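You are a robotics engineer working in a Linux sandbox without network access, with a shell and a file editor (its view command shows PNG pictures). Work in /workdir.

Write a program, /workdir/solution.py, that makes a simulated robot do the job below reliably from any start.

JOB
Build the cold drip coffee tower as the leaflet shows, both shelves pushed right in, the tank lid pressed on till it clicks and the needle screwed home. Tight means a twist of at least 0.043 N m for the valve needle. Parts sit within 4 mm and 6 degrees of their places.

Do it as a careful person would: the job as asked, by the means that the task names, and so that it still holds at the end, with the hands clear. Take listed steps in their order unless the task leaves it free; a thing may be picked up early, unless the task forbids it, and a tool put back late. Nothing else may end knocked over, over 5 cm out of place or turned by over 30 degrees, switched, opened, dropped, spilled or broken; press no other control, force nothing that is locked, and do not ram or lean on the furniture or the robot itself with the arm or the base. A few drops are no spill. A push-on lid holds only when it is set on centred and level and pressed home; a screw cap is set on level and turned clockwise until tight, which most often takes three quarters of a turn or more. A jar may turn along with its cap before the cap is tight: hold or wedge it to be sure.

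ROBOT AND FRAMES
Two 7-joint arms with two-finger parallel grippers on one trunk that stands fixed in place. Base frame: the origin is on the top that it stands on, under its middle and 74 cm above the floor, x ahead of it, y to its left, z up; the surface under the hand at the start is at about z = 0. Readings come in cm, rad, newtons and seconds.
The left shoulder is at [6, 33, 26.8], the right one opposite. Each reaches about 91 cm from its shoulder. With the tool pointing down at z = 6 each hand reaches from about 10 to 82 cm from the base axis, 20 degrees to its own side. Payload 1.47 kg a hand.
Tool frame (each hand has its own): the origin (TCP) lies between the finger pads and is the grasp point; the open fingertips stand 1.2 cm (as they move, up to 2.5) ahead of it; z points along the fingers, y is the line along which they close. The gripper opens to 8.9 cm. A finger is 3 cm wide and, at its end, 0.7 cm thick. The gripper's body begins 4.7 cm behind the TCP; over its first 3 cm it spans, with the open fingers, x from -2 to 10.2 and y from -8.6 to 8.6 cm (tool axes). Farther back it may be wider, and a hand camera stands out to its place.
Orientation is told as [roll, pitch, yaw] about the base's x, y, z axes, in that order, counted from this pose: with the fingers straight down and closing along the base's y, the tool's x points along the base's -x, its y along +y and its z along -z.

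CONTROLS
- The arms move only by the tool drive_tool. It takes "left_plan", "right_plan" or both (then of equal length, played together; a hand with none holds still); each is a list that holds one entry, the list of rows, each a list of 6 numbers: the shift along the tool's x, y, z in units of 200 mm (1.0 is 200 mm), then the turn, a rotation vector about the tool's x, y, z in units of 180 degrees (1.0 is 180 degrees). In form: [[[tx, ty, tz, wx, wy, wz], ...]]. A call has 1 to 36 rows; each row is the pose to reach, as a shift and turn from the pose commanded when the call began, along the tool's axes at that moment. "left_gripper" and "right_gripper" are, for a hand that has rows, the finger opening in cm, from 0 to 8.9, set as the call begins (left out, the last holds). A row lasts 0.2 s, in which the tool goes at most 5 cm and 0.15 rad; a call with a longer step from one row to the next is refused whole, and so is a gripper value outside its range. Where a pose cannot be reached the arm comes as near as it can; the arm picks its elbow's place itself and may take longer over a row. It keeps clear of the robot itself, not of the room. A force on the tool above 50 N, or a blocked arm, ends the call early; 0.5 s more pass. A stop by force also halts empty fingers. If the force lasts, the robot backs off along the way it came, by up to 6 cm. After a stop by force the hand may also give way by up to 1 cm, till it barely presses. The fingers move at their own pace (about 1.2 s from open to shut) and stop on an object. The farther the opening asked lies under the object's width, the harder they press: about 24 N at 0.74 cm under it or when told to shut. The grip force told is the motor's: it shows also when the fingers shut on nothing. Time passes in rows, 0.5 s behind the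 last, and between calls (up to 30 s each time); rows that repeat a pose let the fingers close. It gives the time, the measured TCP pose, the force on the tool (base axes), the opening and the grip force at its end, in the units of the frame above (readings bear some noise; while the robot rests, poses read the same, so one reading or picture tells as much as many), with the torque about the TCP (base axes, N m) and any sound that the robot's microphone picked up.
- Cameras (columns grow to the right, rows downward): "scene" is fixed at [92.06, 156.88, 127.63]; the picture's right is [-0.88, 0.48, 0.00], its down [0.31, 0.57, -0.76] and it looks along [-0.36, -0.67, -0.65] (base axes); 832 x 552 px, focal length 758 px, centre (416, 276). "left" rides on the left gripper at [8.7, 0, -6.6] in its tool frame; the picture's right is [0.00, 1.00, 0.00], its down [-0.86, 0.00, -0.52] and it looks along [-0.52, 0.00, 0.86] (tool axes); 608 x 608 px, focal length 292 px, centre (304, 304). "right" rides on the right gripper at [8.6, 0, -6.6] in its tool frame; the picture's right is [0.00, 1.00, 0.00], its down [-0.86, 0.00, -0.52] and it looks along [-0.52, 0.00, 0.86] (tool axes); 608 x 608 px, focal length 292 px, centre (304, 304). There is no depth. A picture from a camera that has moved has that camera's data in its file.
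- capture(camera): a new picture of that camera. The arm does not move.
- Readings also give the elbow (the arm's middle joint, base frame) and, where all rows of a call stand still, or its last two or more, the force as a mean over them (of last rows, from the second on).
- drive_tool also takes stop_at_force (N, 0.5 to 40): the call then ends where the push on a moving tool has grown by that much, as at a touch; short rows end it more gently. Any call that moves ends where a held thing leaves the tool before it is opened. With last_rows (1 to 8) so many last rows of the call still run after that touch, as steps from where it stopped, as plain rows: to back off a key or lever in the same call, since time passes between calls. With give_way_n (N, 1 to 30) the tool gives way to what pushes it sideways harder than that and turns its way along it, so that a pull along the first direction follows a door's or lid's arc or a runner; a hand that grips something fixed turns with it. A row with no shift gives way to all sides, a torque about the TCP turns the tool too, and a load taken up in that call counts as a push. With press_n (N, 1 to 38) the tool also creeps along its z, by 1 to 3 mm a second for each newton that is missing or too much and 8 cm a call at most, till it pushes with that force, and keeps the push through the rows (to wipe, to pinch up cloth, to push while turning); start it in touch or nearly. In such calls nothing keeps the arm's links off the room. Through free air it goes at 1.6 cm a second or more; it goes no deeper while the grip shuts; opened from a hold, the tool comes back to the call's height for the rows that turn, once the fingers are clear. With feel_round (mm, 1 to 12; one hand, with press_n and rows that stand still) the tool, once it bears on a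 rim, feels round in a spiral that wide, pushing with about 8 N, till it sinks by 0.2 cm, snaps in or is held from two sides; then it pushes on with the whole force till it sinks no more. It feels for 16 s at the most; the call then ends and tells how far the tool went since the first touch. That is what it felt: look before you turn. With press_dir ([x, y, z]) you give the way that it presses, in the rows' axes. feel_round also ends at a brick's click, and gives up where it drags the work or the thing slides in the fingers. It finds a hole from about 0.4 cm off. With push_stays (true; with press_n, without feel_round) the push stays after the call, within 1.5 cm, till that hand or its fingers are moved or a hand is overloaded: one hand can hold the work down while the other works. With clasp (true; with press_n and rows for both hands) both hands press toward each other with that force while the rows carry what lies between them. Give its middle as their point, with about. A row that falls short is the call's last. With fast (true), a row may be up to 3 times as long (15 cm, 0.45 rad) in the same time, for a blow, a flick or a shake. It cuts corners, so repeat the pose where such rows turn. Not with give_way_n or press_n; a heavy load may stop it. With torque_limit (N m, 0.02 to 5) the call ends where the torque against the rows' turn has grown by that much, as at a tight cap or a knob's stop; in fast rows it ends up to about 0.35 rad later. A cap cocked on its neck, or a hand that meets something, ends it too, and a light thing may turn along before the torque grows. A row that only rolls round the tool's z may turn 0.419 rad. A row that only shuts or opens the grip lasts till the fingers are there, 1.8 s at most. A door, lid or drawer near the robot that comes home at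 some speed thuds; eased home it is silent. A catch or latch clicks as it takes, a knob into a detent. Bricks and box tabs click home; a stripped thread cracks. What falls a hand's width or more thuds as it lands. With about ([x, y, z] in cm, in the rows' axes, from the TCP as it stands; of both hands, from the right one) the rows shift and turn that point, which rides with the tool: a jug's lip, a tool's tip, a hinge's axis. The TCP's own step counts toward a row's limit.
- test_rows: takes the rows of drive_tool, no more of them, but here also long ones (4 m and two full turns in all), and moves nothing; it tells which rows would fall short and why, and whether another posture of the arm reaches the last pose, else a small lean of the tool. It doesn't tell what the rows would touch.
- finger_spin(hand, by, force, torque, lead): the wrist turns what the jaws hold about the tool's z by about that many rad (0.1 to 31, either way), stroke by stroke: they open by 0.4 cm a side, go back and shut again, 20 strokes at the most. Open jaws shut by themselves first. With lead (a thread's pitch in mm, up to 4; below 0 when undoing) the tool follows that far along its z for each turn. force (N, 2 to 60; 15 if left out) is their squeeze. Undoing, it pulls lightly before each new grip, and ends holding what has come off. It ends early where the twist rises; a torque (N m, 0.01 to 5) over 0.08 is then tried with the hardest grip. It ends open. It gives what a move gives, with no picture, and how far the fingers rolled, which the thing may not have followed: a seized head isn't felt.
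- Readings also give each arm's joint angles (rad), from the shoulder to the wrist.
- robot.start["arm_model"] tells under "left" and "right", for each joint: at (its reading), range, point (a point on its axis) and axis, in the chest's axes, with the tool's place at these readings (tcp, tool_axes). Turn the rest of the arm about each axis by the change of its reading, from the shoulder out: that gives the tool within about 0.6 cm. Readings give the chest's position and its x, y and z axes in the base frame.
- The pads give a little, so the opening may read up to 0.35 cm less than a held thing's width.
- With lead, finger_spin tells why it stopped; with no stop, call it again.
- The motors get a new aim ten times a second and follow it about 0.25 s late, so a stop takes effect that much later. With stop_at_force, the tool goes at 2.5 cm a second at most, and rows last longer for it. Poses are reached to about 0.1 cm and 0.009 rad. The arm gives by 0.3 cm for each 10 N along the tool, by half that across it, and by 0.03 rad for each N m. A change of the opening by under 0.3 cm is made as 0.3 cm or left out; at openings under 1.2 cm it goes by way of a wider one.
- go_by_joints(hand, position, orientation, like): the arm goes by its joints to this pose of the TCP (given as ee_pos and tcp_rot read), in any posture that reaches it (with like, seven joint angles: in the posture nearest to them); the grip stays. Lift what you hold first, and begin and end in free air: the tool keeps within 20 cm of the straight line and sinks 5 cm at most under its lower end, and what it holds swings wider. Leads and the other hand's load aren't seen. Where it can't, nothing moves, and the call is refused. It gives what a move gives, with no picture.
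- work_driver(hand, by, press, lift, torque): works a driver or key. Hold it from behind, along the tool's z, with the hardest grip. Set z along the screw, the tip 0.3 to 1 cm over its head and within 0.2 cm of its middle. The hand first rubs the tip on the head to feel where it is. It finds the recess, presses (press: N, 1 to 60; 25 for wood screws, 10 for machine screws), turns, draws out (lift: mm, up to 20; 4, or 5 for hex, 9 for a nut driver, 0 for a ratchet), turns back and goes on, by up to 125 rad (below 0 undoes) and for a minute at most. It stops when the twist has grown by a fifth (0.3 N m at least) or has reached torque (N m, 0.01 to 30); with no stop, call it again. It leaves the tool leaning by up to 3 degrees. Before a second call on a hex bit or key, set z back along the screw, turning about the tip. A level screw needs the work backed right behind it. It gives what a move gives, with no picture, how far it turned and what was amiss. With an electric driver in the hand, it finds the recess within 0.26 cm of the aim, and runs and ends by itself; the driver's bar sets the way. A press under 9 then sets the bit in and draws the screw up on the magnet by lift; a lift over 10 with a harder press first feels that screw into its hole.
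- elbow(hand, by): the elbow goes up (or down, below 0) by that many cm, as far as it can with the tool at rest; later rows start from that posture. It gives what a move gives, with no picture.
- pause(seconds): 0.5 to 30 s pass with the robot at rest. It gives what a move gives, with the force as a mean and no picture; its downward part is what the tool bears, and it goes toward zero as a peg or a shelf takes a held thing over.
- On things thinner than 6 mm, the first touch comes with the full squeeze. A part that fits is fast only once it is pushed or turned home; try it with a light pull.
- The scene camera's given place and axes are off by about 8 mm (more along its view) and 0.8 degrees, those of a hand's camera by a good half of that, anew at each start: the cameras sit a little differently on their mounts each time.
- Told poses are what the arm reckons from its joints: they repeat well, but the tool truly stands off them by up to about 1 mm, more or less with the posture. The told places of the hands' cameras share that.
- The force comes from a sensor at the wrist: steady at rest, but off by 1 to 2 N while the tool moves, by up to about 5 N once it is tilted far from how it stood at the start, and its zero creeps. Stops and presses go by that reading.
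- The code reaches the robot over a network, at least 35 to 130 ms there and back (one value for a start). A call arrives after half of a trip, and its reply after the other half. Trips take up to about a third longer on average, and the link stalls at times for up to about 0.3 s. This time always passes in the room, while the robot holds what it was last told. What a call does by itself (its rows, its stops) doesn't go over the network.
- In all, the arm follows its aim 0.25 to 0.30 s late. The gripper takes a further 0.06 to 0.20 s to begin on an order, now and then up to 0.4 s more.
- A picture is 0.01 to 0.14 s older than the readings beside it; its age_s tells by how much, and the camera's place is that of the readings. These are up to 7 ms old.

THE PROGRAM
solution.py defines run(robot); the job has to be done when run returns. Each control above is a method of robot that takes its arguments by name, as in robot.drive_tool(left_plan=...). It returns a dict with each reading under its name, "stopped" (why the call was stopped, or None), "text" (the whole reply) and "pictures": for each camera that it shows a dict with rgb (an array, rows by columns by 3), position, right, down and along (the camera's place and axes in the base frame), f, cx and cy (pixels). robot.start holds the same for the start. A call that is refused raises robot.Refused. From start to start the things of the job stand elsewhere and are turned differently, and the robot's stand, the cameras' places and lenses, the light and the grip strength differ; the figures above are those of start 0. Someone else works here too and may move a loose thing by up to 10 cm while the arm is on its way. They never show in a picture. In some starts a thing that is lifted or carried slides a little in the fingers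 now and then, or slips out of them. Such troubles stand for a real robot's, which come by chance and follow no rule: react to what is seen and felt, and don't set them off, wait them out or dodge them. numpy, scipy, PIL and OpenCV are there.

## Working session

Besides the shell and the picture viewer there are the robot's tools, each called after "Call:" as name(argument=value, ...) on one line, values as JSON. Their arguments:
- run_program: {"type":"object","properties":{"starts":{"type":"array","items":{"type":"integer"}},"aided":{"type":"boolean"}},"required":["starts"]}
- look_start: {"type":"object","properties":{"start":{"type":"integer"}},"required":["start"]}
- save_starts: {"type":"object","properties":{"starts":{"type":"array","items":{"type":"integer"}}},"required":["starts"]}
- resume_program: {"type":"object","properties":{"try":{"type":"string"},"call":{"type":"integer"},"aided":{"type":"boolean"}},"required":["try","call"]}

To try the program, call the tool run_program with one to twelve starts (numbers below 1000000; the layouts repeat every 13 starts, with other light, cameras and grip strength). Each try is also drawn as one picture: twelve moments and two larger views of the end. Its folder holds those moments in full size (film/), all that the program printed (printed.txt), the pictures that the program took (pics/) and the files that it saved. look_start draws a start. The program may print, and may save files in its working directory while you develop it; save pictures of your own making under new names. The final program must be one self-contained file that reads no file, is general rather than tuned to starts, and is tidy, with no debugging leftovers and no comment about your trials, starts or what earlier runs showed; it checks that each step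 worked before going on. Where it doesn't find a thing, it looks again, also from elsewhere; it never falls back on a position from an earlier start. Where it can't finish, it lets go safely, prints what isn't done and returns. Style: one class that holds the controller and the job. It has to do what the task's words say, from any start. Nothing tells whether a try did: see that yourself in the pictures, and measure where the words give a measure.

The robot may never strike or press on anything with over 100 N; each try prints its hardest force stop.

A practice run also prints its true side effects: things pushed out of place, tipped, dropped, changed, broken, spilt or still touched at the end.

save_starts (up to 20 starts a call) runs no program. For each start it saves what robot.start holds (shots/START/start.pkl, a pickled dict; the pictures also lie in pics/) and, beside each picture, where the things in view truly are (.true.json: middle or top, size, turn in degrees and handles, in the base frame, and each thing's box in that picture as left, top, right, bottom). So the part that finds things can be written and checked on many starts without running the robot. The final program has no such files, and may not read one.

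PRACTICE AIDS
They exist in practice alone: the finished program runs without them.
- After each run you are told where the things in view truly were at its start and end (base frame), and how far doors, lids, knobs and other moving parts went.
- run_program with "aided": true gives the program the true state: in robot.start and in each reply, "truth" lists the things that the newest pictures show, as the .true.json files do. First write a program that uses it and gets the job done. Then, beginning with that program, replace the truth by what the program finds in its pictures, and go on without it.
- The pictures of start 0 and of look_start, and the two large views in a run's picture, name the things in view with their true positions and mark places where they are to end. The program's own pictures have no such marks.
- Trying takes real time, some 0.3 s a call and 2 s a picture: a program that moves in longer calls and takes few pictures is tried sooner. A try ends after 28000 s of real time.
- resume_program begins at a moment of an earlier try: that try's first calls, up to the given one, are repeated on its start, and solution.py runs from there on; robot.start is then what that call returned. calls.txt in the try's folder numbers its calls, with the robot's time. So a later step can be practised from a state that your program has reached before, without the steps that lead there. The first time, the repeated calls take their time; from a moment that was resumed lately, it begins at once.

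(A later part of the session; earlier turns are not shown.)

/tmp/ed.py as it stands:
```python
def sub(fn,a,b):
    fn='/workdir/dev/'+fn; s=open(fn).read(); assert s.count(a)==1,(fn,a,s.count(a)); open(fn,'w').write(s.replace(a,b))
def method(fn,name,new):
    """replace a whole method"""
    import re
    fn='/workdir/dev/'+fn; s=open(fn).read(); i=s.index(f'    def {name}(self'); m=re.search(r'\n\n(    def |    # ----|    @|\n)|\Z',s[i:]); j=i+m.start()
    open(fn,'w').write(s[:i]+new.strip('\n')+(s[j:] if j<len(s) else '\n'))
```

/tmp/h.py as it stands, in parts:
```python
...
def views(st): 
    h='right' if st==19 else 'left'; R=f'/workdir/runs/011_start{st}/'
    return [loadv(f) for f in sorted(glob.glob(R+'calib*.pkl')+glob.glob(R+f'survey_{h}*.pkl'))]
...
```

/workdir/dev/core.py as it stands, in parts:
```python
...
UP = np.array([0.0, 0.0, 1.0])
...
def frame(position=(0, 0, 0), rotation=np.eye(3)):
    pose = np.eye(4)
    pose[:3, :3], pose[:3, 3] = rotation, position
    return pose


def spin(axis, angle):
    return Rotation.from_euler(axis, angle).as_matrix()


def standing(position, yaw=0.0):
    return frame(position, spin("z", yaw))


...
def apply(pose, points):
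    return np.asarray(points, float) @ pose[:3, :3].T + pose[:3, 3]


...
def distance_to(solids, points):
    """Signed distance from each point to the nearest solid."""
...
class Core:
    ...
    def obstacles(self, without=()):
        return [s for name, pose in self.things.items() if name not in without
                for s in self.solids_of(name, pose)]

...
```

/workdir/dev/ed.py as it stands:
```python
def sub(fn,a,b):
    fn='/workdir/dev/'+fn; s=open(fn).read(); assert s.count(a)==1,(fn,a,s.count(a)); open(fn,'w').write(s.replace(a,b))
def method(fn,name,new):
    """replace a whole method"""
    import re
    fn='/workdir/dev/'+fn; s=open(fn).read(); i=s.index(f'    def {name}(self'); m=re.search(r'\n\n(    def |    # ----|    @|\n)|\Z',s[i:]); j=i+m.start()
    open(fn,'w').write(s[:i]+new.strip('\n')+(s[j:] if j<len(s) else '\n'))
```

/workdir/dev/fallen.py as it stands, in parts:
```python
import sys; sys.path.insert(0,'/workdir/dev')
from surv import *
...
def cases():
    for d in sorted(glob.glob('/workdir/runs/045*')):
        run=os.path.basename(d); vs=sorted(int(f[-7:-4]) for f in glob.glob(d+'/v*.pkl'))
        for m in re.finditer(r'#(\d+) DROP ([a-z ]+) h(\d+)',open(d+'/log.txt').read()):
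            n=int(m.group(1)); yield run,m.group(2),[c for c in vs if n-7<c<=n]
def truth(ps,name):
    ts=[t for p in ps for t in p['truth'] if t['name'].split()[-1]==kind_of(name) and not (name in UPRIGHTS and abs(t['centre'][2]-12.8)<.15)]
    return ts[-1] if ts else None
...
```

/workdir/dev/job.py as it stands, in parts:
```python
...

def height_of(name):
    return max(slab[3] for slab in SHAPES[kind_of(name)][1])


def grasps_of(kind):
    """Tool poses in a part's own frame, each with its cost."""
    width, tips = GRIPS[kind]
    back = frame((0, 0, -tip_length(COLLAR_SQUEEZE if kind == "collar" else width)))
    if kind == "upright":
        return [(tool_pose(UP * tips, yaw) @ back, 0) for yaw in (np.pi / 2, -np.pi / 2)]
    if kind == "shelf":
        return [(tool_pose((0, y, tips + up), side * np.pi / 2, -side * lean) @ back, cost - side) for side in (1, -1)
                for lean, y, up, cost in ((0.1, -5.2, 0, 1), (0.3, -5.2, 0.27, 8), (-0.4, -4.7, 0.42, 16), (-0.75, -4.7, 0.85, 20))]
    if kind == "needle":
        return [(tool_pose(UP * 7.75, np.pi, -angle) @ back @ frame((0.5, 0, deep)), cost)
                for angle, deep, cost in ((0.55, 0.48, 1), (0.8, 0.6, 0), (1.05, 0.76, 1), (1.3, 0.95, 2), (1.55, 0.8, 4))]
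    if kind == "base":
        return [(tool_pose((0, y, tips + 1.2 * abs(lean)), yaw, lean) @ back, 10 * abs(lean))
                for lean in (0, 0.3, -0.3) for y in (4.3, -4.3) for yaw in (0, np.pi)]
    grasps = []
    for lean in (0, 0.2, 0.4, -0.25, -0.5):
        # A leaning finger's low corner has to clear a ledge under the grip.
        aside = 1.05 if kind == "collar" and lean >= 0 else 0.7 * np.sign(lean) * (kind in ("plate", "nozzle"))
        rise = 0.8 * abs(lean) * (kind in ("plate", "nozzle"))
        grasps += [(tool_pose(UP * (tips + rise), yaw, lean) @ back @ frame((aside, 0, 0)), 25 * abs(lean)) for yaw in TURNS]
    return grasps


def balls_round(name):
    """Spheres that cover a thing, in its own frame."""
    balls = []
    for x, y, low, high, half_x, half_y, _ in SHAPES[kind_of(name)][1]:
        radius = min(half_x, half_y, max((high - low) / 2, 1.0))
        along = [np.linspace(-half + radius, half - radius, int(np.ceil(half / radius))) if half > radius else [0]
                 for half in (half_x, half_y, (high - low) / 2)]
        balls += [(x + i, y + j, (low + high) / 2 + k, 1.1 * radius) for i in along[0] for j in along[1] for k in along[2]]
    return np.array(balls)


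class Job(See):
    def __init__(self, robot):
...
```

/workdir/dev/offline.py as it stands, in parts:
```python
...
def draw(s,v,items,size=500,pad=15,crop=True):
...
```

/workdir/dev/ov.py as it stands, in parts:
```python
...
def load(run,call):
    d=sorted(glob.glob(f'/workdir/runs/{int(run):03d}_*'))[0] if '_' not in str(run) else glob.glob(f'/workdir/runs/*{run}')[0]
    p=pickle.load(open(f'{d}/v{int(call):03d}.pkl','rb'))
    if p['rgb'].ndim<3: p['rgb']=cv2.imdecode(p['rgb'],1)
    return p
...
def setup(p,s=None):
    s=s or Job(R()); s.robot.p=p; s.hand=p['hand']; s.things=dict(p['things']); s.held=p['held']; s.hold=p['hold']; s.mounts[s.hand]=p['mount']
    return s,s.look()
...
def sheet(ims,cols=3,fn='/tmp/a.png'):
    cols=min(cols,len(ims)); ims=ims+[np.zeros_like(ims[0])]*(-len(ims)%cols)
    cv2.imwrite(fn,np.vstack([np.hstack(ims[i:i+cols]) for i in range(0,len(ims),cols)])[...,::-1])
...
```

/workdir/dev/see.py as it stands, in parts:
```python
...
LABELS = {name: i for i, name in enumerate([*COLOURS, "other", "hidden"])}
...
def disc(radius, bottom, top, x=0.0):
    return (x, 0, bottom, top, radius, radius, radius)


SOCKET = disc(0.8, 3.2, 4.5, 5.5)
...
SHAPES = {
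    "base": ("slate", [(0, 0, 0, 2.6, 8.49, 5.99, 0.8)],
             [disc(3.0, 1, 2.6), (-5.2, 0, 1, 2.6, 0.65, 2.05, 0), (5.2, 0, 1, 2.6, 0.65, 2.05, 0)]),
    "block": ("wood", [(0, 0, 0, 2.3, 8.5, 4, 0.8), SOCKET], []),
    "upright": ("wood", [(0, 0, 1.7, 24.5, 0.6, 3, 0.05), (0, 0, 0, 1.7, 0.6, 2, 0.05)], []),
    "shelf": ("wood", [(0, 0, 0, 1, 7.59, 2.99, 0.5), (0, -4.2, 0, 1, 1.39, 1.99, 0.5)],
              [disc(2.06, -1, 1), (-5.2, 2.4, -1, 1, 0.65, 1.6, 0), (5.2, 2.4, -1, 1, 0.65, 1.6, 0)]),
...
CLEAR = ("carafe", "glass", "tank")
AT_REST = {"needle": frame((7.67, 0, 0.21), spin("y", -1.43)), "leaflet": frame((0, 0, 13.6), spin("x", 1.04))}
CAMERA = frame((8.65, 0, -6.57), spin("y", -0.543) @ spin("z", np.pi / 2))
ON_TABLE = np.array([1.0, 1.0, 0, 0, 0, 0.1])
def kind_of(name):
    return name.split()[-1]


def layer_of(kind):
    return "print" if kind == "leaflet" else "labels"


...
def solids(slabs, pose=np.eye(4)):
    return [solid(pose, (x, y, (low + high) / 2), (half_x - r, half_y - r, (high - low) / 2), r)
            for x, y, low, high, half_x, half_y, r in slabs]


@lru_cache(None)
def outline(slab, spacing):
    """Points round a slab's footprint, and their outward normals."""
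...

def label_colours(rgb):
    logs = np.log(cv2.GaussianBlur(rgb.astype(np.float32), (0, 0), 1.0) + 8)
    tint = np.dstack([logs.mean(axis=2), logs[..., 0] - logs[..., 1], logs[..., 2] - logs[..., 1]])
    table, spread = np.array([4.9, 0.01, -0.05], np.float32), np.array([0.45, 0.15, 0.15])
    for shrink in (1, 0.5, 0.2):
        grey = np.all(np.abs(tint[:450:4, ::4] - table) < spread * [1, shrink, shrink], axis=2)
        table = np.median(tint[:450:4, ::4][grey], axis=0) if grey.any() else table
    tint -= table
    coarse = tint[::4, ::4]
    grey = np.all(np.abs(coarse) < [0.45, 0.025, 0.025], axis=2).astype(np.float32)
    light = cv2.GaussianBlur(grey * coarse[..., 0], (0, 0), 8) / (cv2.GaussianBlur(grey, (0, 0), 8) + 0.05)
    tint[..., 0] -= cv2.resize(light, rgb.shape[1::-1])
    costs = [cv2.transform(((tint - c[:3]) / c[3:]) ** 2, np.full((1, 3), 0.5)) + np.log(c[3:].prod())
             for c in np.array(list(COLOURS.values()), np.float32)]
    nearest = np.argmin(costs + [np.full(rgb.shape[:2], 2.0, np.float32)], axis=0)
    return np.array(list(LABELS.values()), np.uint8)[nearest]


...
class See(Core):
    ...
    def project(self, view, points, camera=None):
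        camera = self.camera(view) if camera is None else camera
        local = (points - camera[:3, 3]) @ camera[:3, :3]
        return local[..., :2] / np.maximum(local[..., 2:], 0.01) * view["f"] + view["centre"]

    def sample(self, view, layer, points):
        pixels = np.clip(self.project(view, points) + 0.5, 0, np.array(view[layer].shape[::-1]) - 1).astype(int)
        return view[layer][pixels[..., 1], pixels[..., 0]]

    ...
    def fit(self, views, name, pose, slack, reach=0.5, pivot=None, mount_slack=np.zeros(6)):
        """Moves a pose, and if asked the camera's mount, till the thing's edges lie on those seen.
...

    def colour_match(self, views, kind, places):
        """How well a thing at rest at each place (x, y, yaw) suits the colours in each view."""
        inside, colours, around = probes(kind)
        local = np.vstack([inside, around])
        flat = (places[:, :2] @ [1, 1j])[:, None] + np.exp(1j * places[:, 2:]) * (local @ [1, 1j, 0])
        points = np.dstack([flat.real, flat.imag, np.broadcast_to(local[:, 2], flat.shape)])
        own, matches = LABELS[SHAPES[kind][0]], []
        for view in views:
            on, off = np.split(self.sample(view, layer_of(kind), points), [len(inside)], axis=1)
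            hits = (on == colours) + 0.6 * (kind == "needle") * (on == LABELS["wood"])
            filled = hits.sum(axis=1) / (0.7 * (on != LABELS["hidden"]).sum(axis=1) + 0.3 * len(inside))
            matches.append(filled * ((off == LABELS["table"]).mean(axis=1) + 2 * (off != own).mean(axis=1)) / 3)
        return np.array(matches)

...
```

View /tmp/a.png

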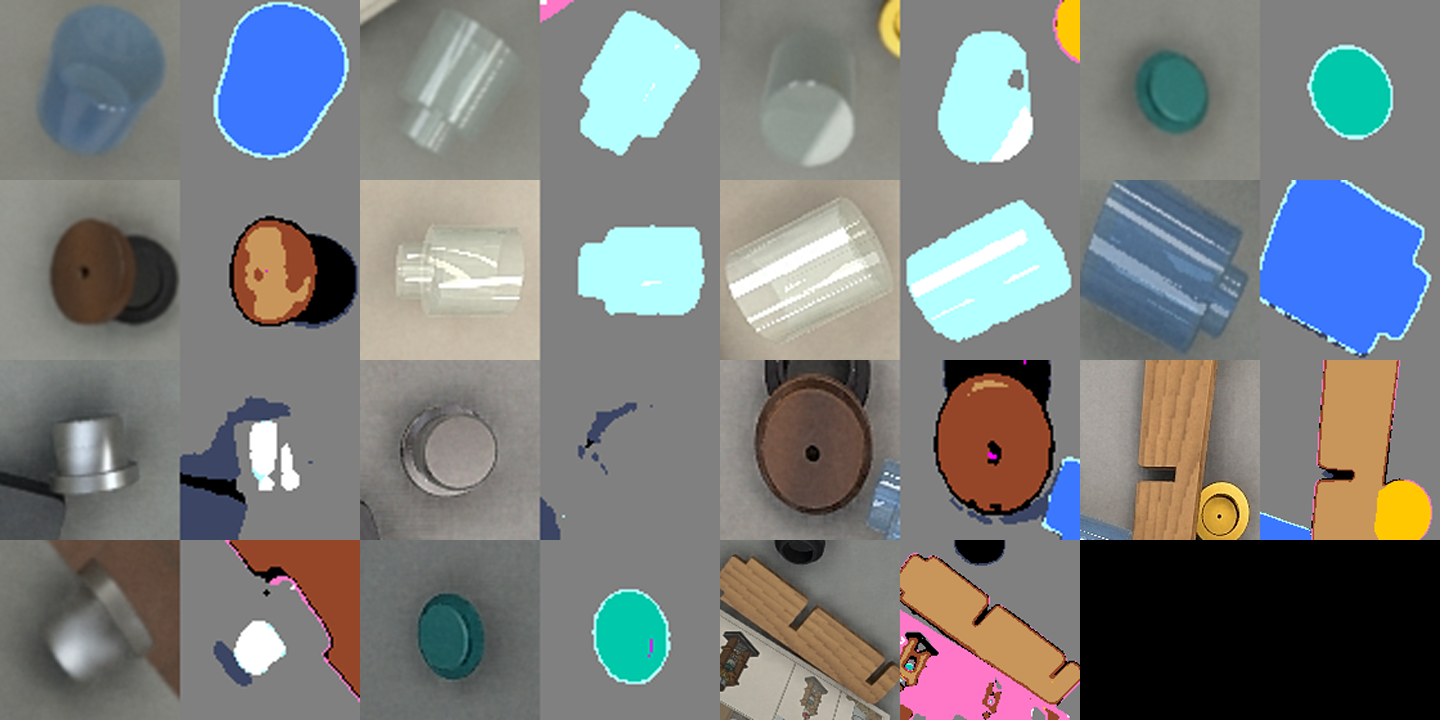

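```bash
cd /workdir; cat > /tmp/e.py <<'E'
import sys; sys.path.insert(0,'/workdir/dev')
from ed import *
sub('see.py','''    "upright": ("wood", [(0, 0, 1.7, 24.5, 0.6, 3, 0.05), (0, 0, 0, 1.7, 0.6, 2, 0.05)], []),
''','''    "upright": ("wood", [(0, y, low, high, 0.6, half, 0.05) for y, low, high, half in (
        (0, 10.85, 21.3, 3), (0, 0, 1.7, 2), (0, 1.7, 9.7, 3), (1.8, 9.7, 10.85, 1.2), (1.8, 21.3, 22.45, 1.2),
        (0, 22.45, 24.5, 3))], []),
''')
sub('see.py','''CAMERA = ''','''# The tilts, in degrees, at which a part that has fallen over may come to rest.
FALLS = {**dict.fromkeys(("carafe", "ring", "collar", "glass", "nozzle", "tank", "lid"), (90, 180)),
         "basket": (78, 180), "plate": (143,), "upright": (90, -90)}
CAMERA = ''')
s=open('/workdir/dev/see.py').read()
i=s.index('@lru_cache(None)\ndef probes'); j=s.index('def label_colours')
s=s[:i]+'''def height_of(name):
    return max(slab[3] for slab in SHAPES[kind_of(name)][1])


def waist_of(kind):
    """The middle of a shape's first slab, which is its widest."""
    return UP * np.mean(SHAPES[kind][1][0][2:4])


def resting(kind, fall=0):
    """The pose of a thing on the table as it is meant to stand, or else tipped by some degrees."""
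    if not fall:
        return AT_REST.get(kind, np.eye(4))
    turn = spin("y", np.radians(fall))
    corners = [(side * slab[4], 0, z) for slab in SHAPES[kind][1] for side in (1, -1) for z in slab[2:4]]
    return frame((-turn[0] @ waist_of(kind), 0, -min(corners @ turn[2])), turn)


@lru_cache(None)
def probes(kind, fall=0):
    """Points where a resting shape shows its colours, those colours, and points just clear of it."""
    colour, slabs, holes = SHAPES[kind]
    rest, margin = resting(kind, fall), 2.5 * (kind == "leaflet")
    if kind == "basket":
        colour, slabs, holes = ("white", slabs, holes) if fall else (colour, [disc(1.8, 3.7, 4)], [])
    elif kind in ("ring", "collar", "plate", "nozzle", "lid"):
        slabs = slabs[:1]
    pick, inside, colours, around = np.random.default_rng(0).choice, [], [], []
    for slab in slabs:
        size, height = max(slab[4:6]), slab[3] - slab[2]
        points, normals = outline(slab, size / 5)
        inset = size if slab == SOCKET or size < 0.3 else margin + min(0.15 * size, 0.8, *slab[4:6])
        within = np.vstack([points - inset * normals + z * UP
                            for z in np.linspace(slab[3] - 0.1, slab[2] + 0.1, int(height / 1.2) + 1)])
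        within = within[(distance_to(solids(holes), within) > 0) | (kind in CLEAR)]
        inside += list(pick(within, 48 // len(slabs)))
        colours += [LABELS["gold" if slab == SOCKET else colour]] * (48 // len(slabs))
        if slab != SOCKET and height < 10:
            clear = points + (margin + 0.6 + 0.4 * height) * normals + (slab[2] + height / 2) * UP
            around += list(apply(rest, clear[distance_to(solids(slabs), clear) > 0.5]))
    if fall:
        level = apply(rest, waist_of(kind))[2]
        grid = np.mgrid[-20:20:0.3, -20:20:0.3, level:level + 1].reshape(3, -1).T
        around = grid[np.abs(distance_to(solids(SHAPES[kind][1], rest), grid) - 0.7 - 0.4 * level) < 0.2]
    return apply(rest, inside), np.array(colours), pick(around, min(32, len(around)), replace=False)


'''+s[j:]
i=s.index('    def colour_match')
s=s[:i]+'''    def colour_match(self, views, kind, places, fall=0, level=0.0):
        """How well a thing resting at each place (x, y, yaw) suits the colours in each view."""
        inside, colours, around = probes(kind, fall)
        local = np.vstack([inside, around])
        flat = (places[:, :2] @ [1, 1j])[:, None] + np.exp(1j * places[:, 2:]) * (local @ [1, 1j, 0])
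        points = np.dstack([flat.real, flat.imag, np.broadcast_to(local[:, 2] + level, flat.shape)])
        own, matches = colours[0], []
        for view in views:
            on, off = np.split(self.sample(view, layer_of(kind), points), [len(inside)], axis=1)
            hits = (on == colours) + 0.6 * (on == LABELS[LOOKS_ALIKE.get(kind if fall or kind == "needle" else "", "none")])
            filled = hits.sum(axis=1) / (0.7 * (on != LABELS["hidden"]).sum(axis=1) + 0.3 * len(inside))
            matches.append(filled * ((off == LABELS["table"]).mean(axis=1) + 2 * (off != own).mean(axis=1)) / 3)
        return np.array(matches)

    def search(self, views, name, near=None, fall=0):
        """The merit and the pose of the likeliest place for a thing on the table."""
        kind = kind_of(name)
        (inside, colours, _), rest = probes(kind, fall), resting(kind, fall)
        turned = kind not in FALLS or kind == "upright" or fall % 180 > 0
        others = [s for s in self.obstacles([name]) if s[2] - s[14] < 1.5]

        def allowed(places):
            centres = np.c_[places[:, :2], np.ones(len(places))]
            within = np.linalg.norm(centres[:, :2] - ((30, 0) if near is None else near[:2]), axis=1)
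            return places[(within < (95 if near is None else 13)) & (distance_to(others, centres) > (1 if turned else 2.2))]

        places, seed = [np.zeros((0, 3))], colours.min()
        for view in views:
            pixels = np.argwhere(view[layer_of(kind)] == seed)[:, ::-1]
            if len(pixels):
                count, camera = (12000 if turned else 2500) * (1 if near is None else 2), self.camera(view)
                rays = np.c_[(self.rng.choice(pixels, count) - view["centre"]) / view["f"], np.ones(count)]
                rays, probe = rays @ camera[:3, :3].T, self.rng.choice(inside[colours == seed], count)
                hits = camera[:3, 3] + rays * ((probe[:, 2] - camera[2, 3]) / np.minimum(rays[:, 2], -0.01))[:, None]
                yaws = self.rng.uniform(-np.pi, np.pi, count) * turned
                flat = hits @ [1, 1j, 0] - np.exp(1j * yaws) * (probe @ [1, 1j, 0])
                seeds = allowed(np.c_[flat.real, flat.imag, yaws])
                places.append(seeds[np.argsort(-self.colour_match([view], kind, seeds, fall)[0])[:400]])
        places = np.vstack(places)
        if not len(places):
            return 0.0, None
        for spread, keep in ((1.0, 24), (0.5, 12), (0.25, 8), (0.12, 5), (0, 4 if fall else 3)):
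            ranked, places = places[np.argsort(-(self.colour_match(views, kind, places, fall) ** 2).sum(axis=0))], []
            while len(ranked) and len(places) < keep:
                places.append(ranked[0])
                ranked = ranked[(np.linalg.norm(ranked[:, :2] - ranked[0, :2], axis=1) > 3)
                                | (np.cos(ranked[:, 2] - ranked[0, 2]) < 0.8)]
            if spread:
                jitter = self.rng.normal(size=(80, 1, 3)) * spread * [1, 1, 0.12 * turned]
                places = allowed((np.reshape(places, (-1, 3)) + jitter * (np.arange(80) > 0)[:, None, None]).reshape(-1, 3))
        best = 0.0, None
        for place in places:
            pose, matches = standing((*place[:2], 0), place[2]), self.colour_match(views, kind, place[None], fall)[:, 0]
            shown = [np.mean(self.sample(view, "sight", apply(pose, inside)) == np.inf) > 0.7 for view in views]
            chosen = [i for i in np.argsort(-matches)[:3] if shown[i] or matches[i] == matches.max()]
            pose, _, found = self.fit([views[i] for i in chosen], name, pose @ rest,
                                      ON_TABLE * [1, 1, 1, 1, 1, turned], 2.5 if kind == "leaflet" else 0.6, pose)
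            if matches[chosen].mean() * found > best[0]:
                best = matches[chosen].mean() * found, pose
        return best
'''
s=s.replace('''hits = (on == colours) + 0.6 * (on == LABELS[LOOKS_ALIKE.get(kind if fall or kind == "needle" else "", "none")])''','''hits = (on == colours) + 0.6 * np.isin(on, [LABELS[colour] for colour in ALIKE.get((kind, bool(fall)), ())])''')
s=s.replace('''CAMERA = ''','''# Further colours in which bare metal may show, by kind and by whether it has fallen over.
ALIKE = {("needle", False): ["wood"], ("basket", True): ["table", "slate", "glass"]}
CAMERA = ''')
open('/workdir/dev/see.py','w').write(s)
sub('job.py','''def height_of(name):
    return max(slab[3] for slab in SHAPES[kind_of(name)][1])


''','')
E
python3 /tmp/e.py; cat > /tmp/c.py <<'E'
import sys; sys.path.insert(0,'/workdir/dev')
from fallen import *
import time
for run,name,calls in list(cases())[int(sys.argv[1])::2]:
    ps=[load(run,c) for c in calls]; t=truth(ps,name)
    if not t or t['centre'][2]<0 or name=='needle' or not ps: continue
    s=Job(R()); vs=[setup(p,s)[1] for p in ps]; s.things.pop(name,None); k=kind_of(name); out=[]
    for f in (0,*FALLS[k]):
        m,P=s.search(vs,name,np.array(t['centre']),f)
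        if P is not None: out.append(f"{f}:{m:.2f}"+('' if np.linalg.norm(apply(P,UP*height_of(name)/2)[:2]-t['centre'][:2])<.6 else '?'))
    print(k,f"t{t['tilt']}",run[-2:],*out)
E
python3 /tmp/c.py 0 > /tmp/1.txt & python3 /tmp/c.py 1 >/tmp/2.txt; wait; sort /tmp/1.txt /tmp/2.txt | awk '{k=$1; $1=""; a[k]=a[k] " |" $0} END{for(k in a) print k, a[k]}'
```

```text
basket  | t0 40 0:0.56 78:0.18 180:0.15? | t0 41 0:0.74 | t0 46 0:0.63 78:0.13? 180:0.08? | t0 50 0:0.79 78:0.00? 180:0.03? | t180 44 0:0.05? 78:0.33 180:0.48 | t78 43 0:0.07? 78:0.28? 180:0.21? | t78 47 0:0.07? 78:0.16? 180:0.16? | t78 48 0:0.11? 78:0.35? 180:0.22?
tank  | t0 41 0:0.45 90:0.30? 180:0.69 | t0 47 0:0.11? 90:0.27? 180:0.61 | t38 40 0:0.10? 90:0.24 180:0.11? | t90 43 0:0.16? 90:0.69 180:0.28? | t90 44 0:0.28? 90:0.79 180:0.52 | t90 46 0:0.15? 90:0.73 180:0.33? | t90 48 0:0.17? 90:0.60 180:0.37 | t90 50 0:0.21? 90:0.77? 180:0.37
lid  | t0 43 0:0.97 90:0.22 180:0.45 | t0 46 0:0.93 90:0.19 180:0.50 | t0 48 0:0.72 90:0.24 180:0.47 | t155 44 0:0.65 90:0.31 180:0.43? | t161 47 0:0.73 90:0.26 180:0.65 | t45 40 0:0.26 90:0.23? 180:0.23
upright  | t0 40 0:0.19 90:0.19? -90:0.11? | t0 43 0:0.49 90:0.16? -90:0.14? | t0 46 0:0.55 90:0.16? -90:0.10? | t0 48 0:0.44 90:0.09? -90:0.11? | t90 44 0:0.26? 90:0.30 -90:0.49 | t90 50 0:0.16? 90:0.32 -90:0.34
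plate  | t0 41 0:0.89 143:0.56 | t0 43 0:0.78 143:0.49 | t0 44 0:0.79 143:0.42? | t0 46 0:0.87 143:0.53 | t0 47 0:0.88 143:0.51 | t143 40 0:0.35 143:0.69 | t143 48 0:0.37 143:0.62
ring  | t0 40 0:0.89 90:0.23? 180:0.38 | t0 43 0:0.94 90:0.22? 180:0.44 | t0 44 0:0.98 90:0.28? 180:0.46 | t0 46 0:0.86 90:0.21? 180:0.37 | t0 48 0:0.90 90:0.27? 180:0.65
glass  | t0 44 0:0.55 90:0.22 180:0.71 | t0 48 0:0.67 90:0.20? 180:0.77 | t90 40 0:0.20? 90:0.37 180:0.31? | t90 41 0:0.32 90:0.60 180:0.50? | t90 43 0:0.26 90:0.57 180:0.34? | t90 46 0:0.13? 90:0.33 180:0.30? | t90 47 0:0.19 90:0.50 180:0.30 | t90 50 0:0.15? 90:0.31? 180:0.23?
nozzle  | t0 40 0:0.78 90:0.42 180:0.52 | t0 43 0:0.95 90:0.41 180:0.50 | t0 44 0:0.96 90:0.38 180:0.55 | t0 46 0:0.61 90:0.39 180:0.46 | t0 47 0:0.94 90:0.41 180:0.46 | t0 48 0:0.88 90:0.40? 180:0.57
collar  | t0 43 0:0.05? 90:0.14? 180:0.03? | t0 48 0:0.98 90:0.28 180:0.57 | t90 46
carafe  | t0 46 0:0.56 90:0.13? 180:0.55 | t0 48 0:0.71 90:0.16? 180:0.67 | t180 40 0:0.39 90:0.21? 180:0.44 | t90 41 0:0.32? 90:0.65 180:0.40 | t90 43 0:0.19? 90:0.64 180:0.24? | t90 44 0:0.38 90:0.72 180:0.41 | t90 47 0:0.26 90:0.57 180:0.30
```

```bash
cd /workdir; cat > /tmp/d.py <<'E'
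import sys; sys.path.insert(0,'/workdir/dev')
from fallen import *
from offline import draw
want=[a.split(':') for a in sys.argv[1:]]; ims=[]
for r,k,f in want:
  for run,name,calls in cases():
    if run[-2:]!=r or kind_of(name)!=k: continue
    ps=[load(run,c) for c in calls]; t=truth(ps,name); s=Job(R()); vs=[setup(p,s)[1] for p in ps]; s.things.pop(name,None)
    m,P=s.search(vs,name,np.array(t['centre']),int(f)); print(r,k,f,round(m,2),P[:3,3],t['centre'],t['yaw'],s.colour_match(vs,k,np.array([[*t['centre'][:2],0]]),0)[:,0])
    for v,p in zip(vs,ps):
        v['rgb']=p['rgb']; a=draw(s,v,[(name,P)],250); b=np.zeros((250,250,3),np.uint8); b[:a.shape[0],:a.shape[1]]=a[:250,:250]; ims.append(b)
sheet(ims,6)
E
python3 /tmp/d.py 41:tank:0 41:tank:180 47:tank:180 44:glass:0 44:glass:180 46:glass:90 50:glass:90 40:upright:0 50:upright:-90
```

```text
41 tank 0 0.45 [ 14.94 -12.35   0.  ] [14.9, -12.2, 3.6] 75.0 [0.44 0.44]
41 tank 180 0.68 [ 14.96 -12.13   7.1 ] [14.9, -12.2, 3.6] 75.0 [0.44 0.44]
47 tank 180 0.61 [50.23 34.47  7.1 ] [50.1, 34.5, 3.6] -149.0 [0.44 0.44]
44 glass 0 0.55 [55.  49.3  0. ] [54.9, 49.3, 3.1] 58.0 [0.43 0.46]
44 glass 180 0.71 [54.93 49.31  6.1 ] [54.9, 49.3, 3.1] 58.0 [0.43 0.46]
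46 glass 90 0.34 [28.7   0.19  2.48] [31.2, -1.3, 2.5] -122.0 [0.55 0.68]
50 glass 90 0.35 [49.65 41.61  2.48] [52.6, 39.5, 2.5] -124.0 [0.37 0.33]
40 upright 0 0.19 [48.65  5.28  0.  ] [49.0, 4.8, 12.3] 124.0 [0.24 0.26]
50 upright -90 0.74 [39.12 62.46  0.6 ] [31.8, 52.6, 0.6] -41.0 [0.16 0.16]
```

View /tmp/a.png

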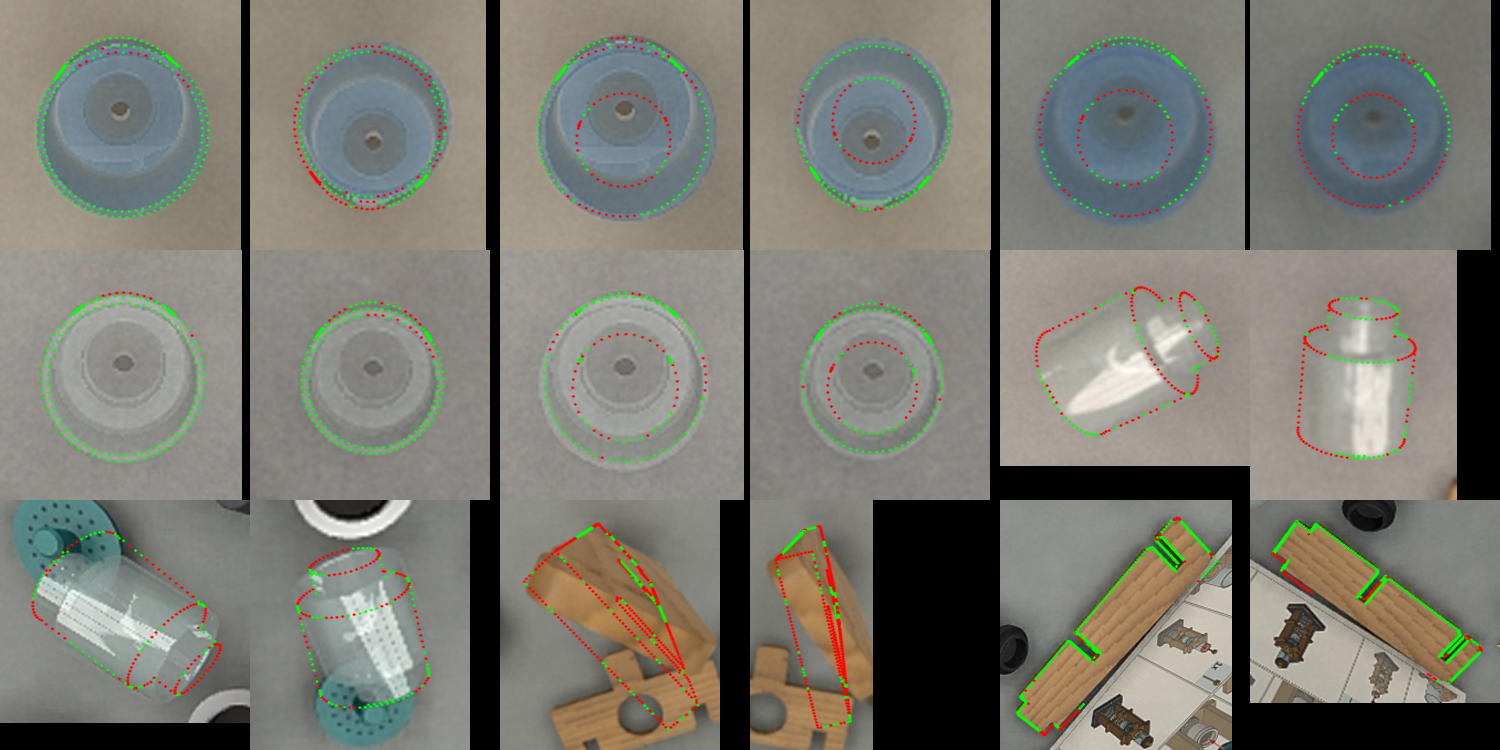

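```bash
cd /workdir; cat > /tmp/e.py <<'E'
import sys; sys.path.insert(0,'/workdir/dev')
from ed import *
sub('see.py','frame((-turn[0] @ waist_of(kind), 0,','frame((-turn[0, 2] * height_of(kind) / 2, 0,')
s=open('/workdir/dev/see.py').read()
i=s.index('    pick, inside, colours, around ='); j=s.index('def label_colours')
s=s[:i]+'''    pick, inside, colours = np.random.default_rng(0).choice, [], []
    for slab in slabs:
        size, height = max(slab[4:6]), slab[3] - slab[2]
        points, normals = outline(slab, size / 5)
        inset = size if slab == SOCKET or size < 0.3 else 3.3 if kind == "leaflet" else min(0.15 * size, 0.8, *slab[4:6])
        within = np.vstack([points - inset * normals + z * UP
                            for z in np.linspace(slab[3] - 0.1, slab[2] + 0.1, int(height / 1.2) + 1)])
        within = within[(distance_to(solids(holes), within) > 0) | (kind in CLEAR)]
        inside += list(pick(within, 48 // len(slabs)))
        colours += [LABELS["gold" if slab == SOCKET else colour]] * (48 // len(slabs))
    level = apply(rest, waist_of(kind))[2]
    grid = np.mgrid[-20:20:0.3, -20:20:0.3, level:level + 1].reshape(3, -1).T
    around = grid[np.abs(distance_to(solids(SHAPES[kind][1], rest), grid) - min(0.6 + 0.65 * level, 3)) < 0.2]
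    if kind == "leaflet":
        around = apply(rest, points + 3.2 * normals)
    return apply(rest, inside), np.array(colours), pick(around, 32)


'''+s[j:]
open('/workdir/dev/see.py','w').write(s)
sub('see.py','''    rest, margin = resting(kind, fall), 2.5 * (kind == "leaflet")
''','''    rest = resting(kind, fall)
''')
sub('see.py','''ALIKE = {("needle", False): ["wood"], ("basket", True): ["table", "slate", "glass"]}''','''ALIKE = {("needle", False): ["wood"], ("basket", True): ["table", "slate", "glass"],
         ("carafe", True): ["white"], ("glass", True): ["white"]}''')
sub('see.py','bare metal may show','bare metal and glass may show')
sub('see.py','(0, 4 if fall else 3)','(0, 3)')
sub('see.py','''        best = 0.0, None
        for place in places:
''','''        best, twins = (0.0, None), [place + (0, 0, np.pi) for place in places if turned and kind in FALLS]
        for place in places + twins:
''')
E
python3 /tmp/e.py; python3 /tmp/c.py 0 > /tmp/1.txt & python3 /tmp/c.py 1 >/tmp/2.txt; wait; sort /tmp/1.txt /tmp/2.txt | grep -v "^ring\|^nozzle\|^collar\|^plate\|^lid" | awk '{k=$1; $1=""; a[k]=a[k] " |" $0} END{for(k in a) print k, a[k]}'; python3 /tmp/d.py 40:upright:0 43:upright:0 48:upright:0 43:basket:78 47:basket:78 48:basket:78
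```

```text
basket  | t0 40 0:0.61 78:0.11? 180:0.15? | t0 41 0:0.74 | t0 46 0:0.63 78:0.17? 180:0.06? | t0 50 0:0.76 78:0.05? 180:0.04? | t180 44 0:0.05? 78:0.32 180:0.45 | t78 43 0:0.08? 78:0.30? 180:0.21? | t78 47 0:0.07? 78:0.12? 180:0.12? | t78 48 0:0.08? 78:0.37 180:0.24?
tank  | t0 41 0:0.72 90:0.31? 180:0.68 | t0 47 0:0.73 90:0.26? 180:0.63 | t38 40 0:0.49? 90:0.31? 180:0.17 | t90 43 0:0.35 90:0.69 180:0.26? | t90 44 0:0.38? 90:0.76 180:0.56 | t90 46 0:0.35? 90:0.69 180:0.38? | t90 48 0:0.40 90:0.76 180:0.34? | t90 50 0:0.36 90:0.76 180:0.41
upright  | t0 40 0:0.22? 90:0.11? -90:0.11? | t0 43 0:0.38 90:0.17? -90:0.12? | t0 46 0:0.57 90:0.17? -90:0.10? | t0 48 0:0.47 90:0.07? -90:0.08? | t90 44 0:0.34? 90:0.37 -90:0.44 | t90 50 0:0.17? 90:0.53 -90:0.68
glass  | t0 44 0:0.78 90:0.22 180:0.71 | t0 48 0:0.90 90:0.19? 180:0.77 | t90 40 0:0.29 90:0.36 180:0.33? | t90 41 0:0.36 90:0.60 180:0.43 | t90 43 0:0.33 90:0.57 180:0.36? | t90 46 0:0.16? 90:0.36 180:0.34? | t90 47 0:0.26 90:0.55 180:0.31 | t90 50 0:0.18? 90:0.34? 180:0.23?
carafe  | t0 46 0:0.56 90:0.13? 180:0.55 | t0 48 0:0.71 90:0.16? 180:0.67 | t180 40 0:0.40 90:0.18? 180:0.48 | t90 41 0:0.35 90:0.68 180:0.43 | t90 43 0:0.19? 90:0.51 180:0.24? | t90 44 0:0.38 90:0.73 180:0.43? | t90 47 0:0.28 90:0.57 180:0.26?
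40 upright 0 0.22 [48.27  5.16  0.  ] [49.0, 4.8, 12.3] 124.0 [0.46 0.42]
43 upright 0 0.38 [33.32 -7.95  0.  ] [33.3, -7.9, 12.3] 27.0 [0.58 0.56]
48 upright 0 0.47 [32.42 55.61  0.  ] [32.5, 55.6, 12.3] 158.0 [0.47 0.74]
43 basket 78 0.29 [42.29 30.11  2.08] [45.4, 32.1, 2.4] 10.0 [0. 0.]
47 basket 78 0.2 [58.2  12.12  2.08] [69.6, 14.2, 2.4] -161.0 [0. 0.]
48 basket 78 0.32 [  5.37 -19.09   2.08] [8.5, -18.7, 2.4] 75.0 [0. 0.]
```

View /tmp/a.png

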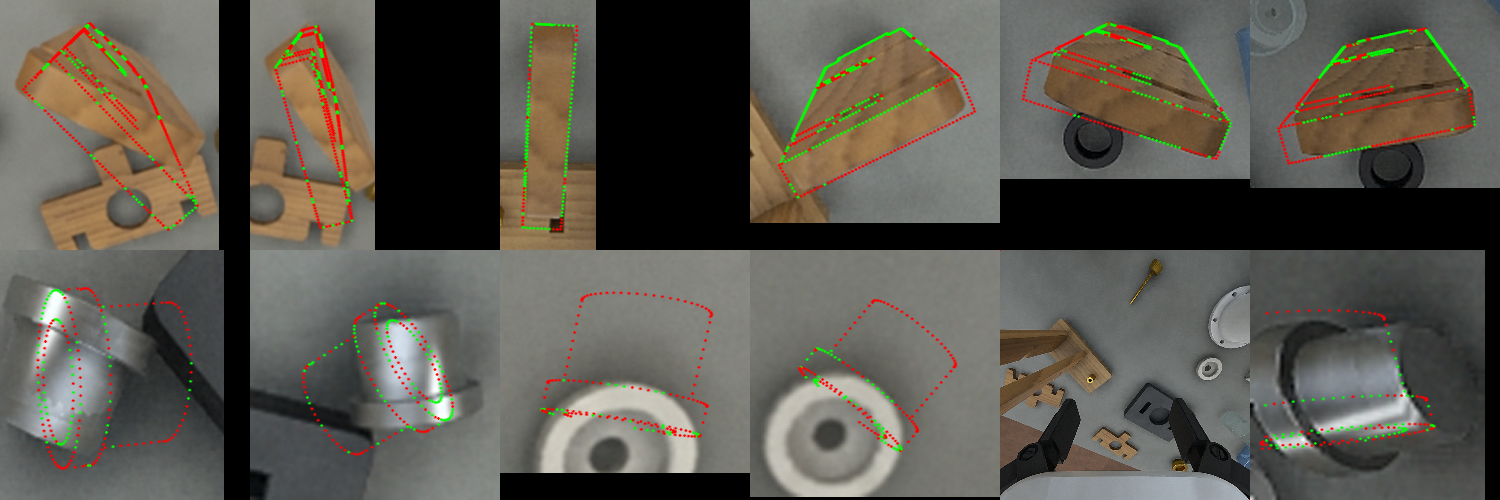

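```bash
cd /workdir; cat > /tmp/b.py <<'E'
import sys; sys.path.insert(0,'/workdir/dev')
from fallen import *
ims=[]
for run,name,calls in cases():
    if run[-2:]!='50' or name not in UPRIGHTS: continue
    ps=[load(run,c) for c in calls]; t=truth(ps,name); s=Job(R()); vs=[setup(p,s)[1] for p in ps]
    m,P=s.search(vs,name,np.array(t['centre']),-90); print(m)
    z,y=np.meshgrid(np.arange(-1,26,.02),np.arange(-3.6,3.6,.02))
    for v,p in zip(vs,ps):
        a=cv2.remap(p['rgb'],s.project(v,apply(P,np.dstack([0*z+.6,y,z]))).astype(np.float32),None,cv2.INTER_CUBIC)
        for x,yy,lo,hi,hx,hy,_ in SHAPES['upright'][1]: cv2.rectangle(a,(int((lo+1)*50),int((yy-hy+3.6)*50)),(int((hi+1)*50),int((yy+hy+3.6)*50)),(0,255,0),1)
        ims.append(a)
sheet(ims,1)
E
python3 /tmp/b.py
```

```text
0.7749104621746362
```

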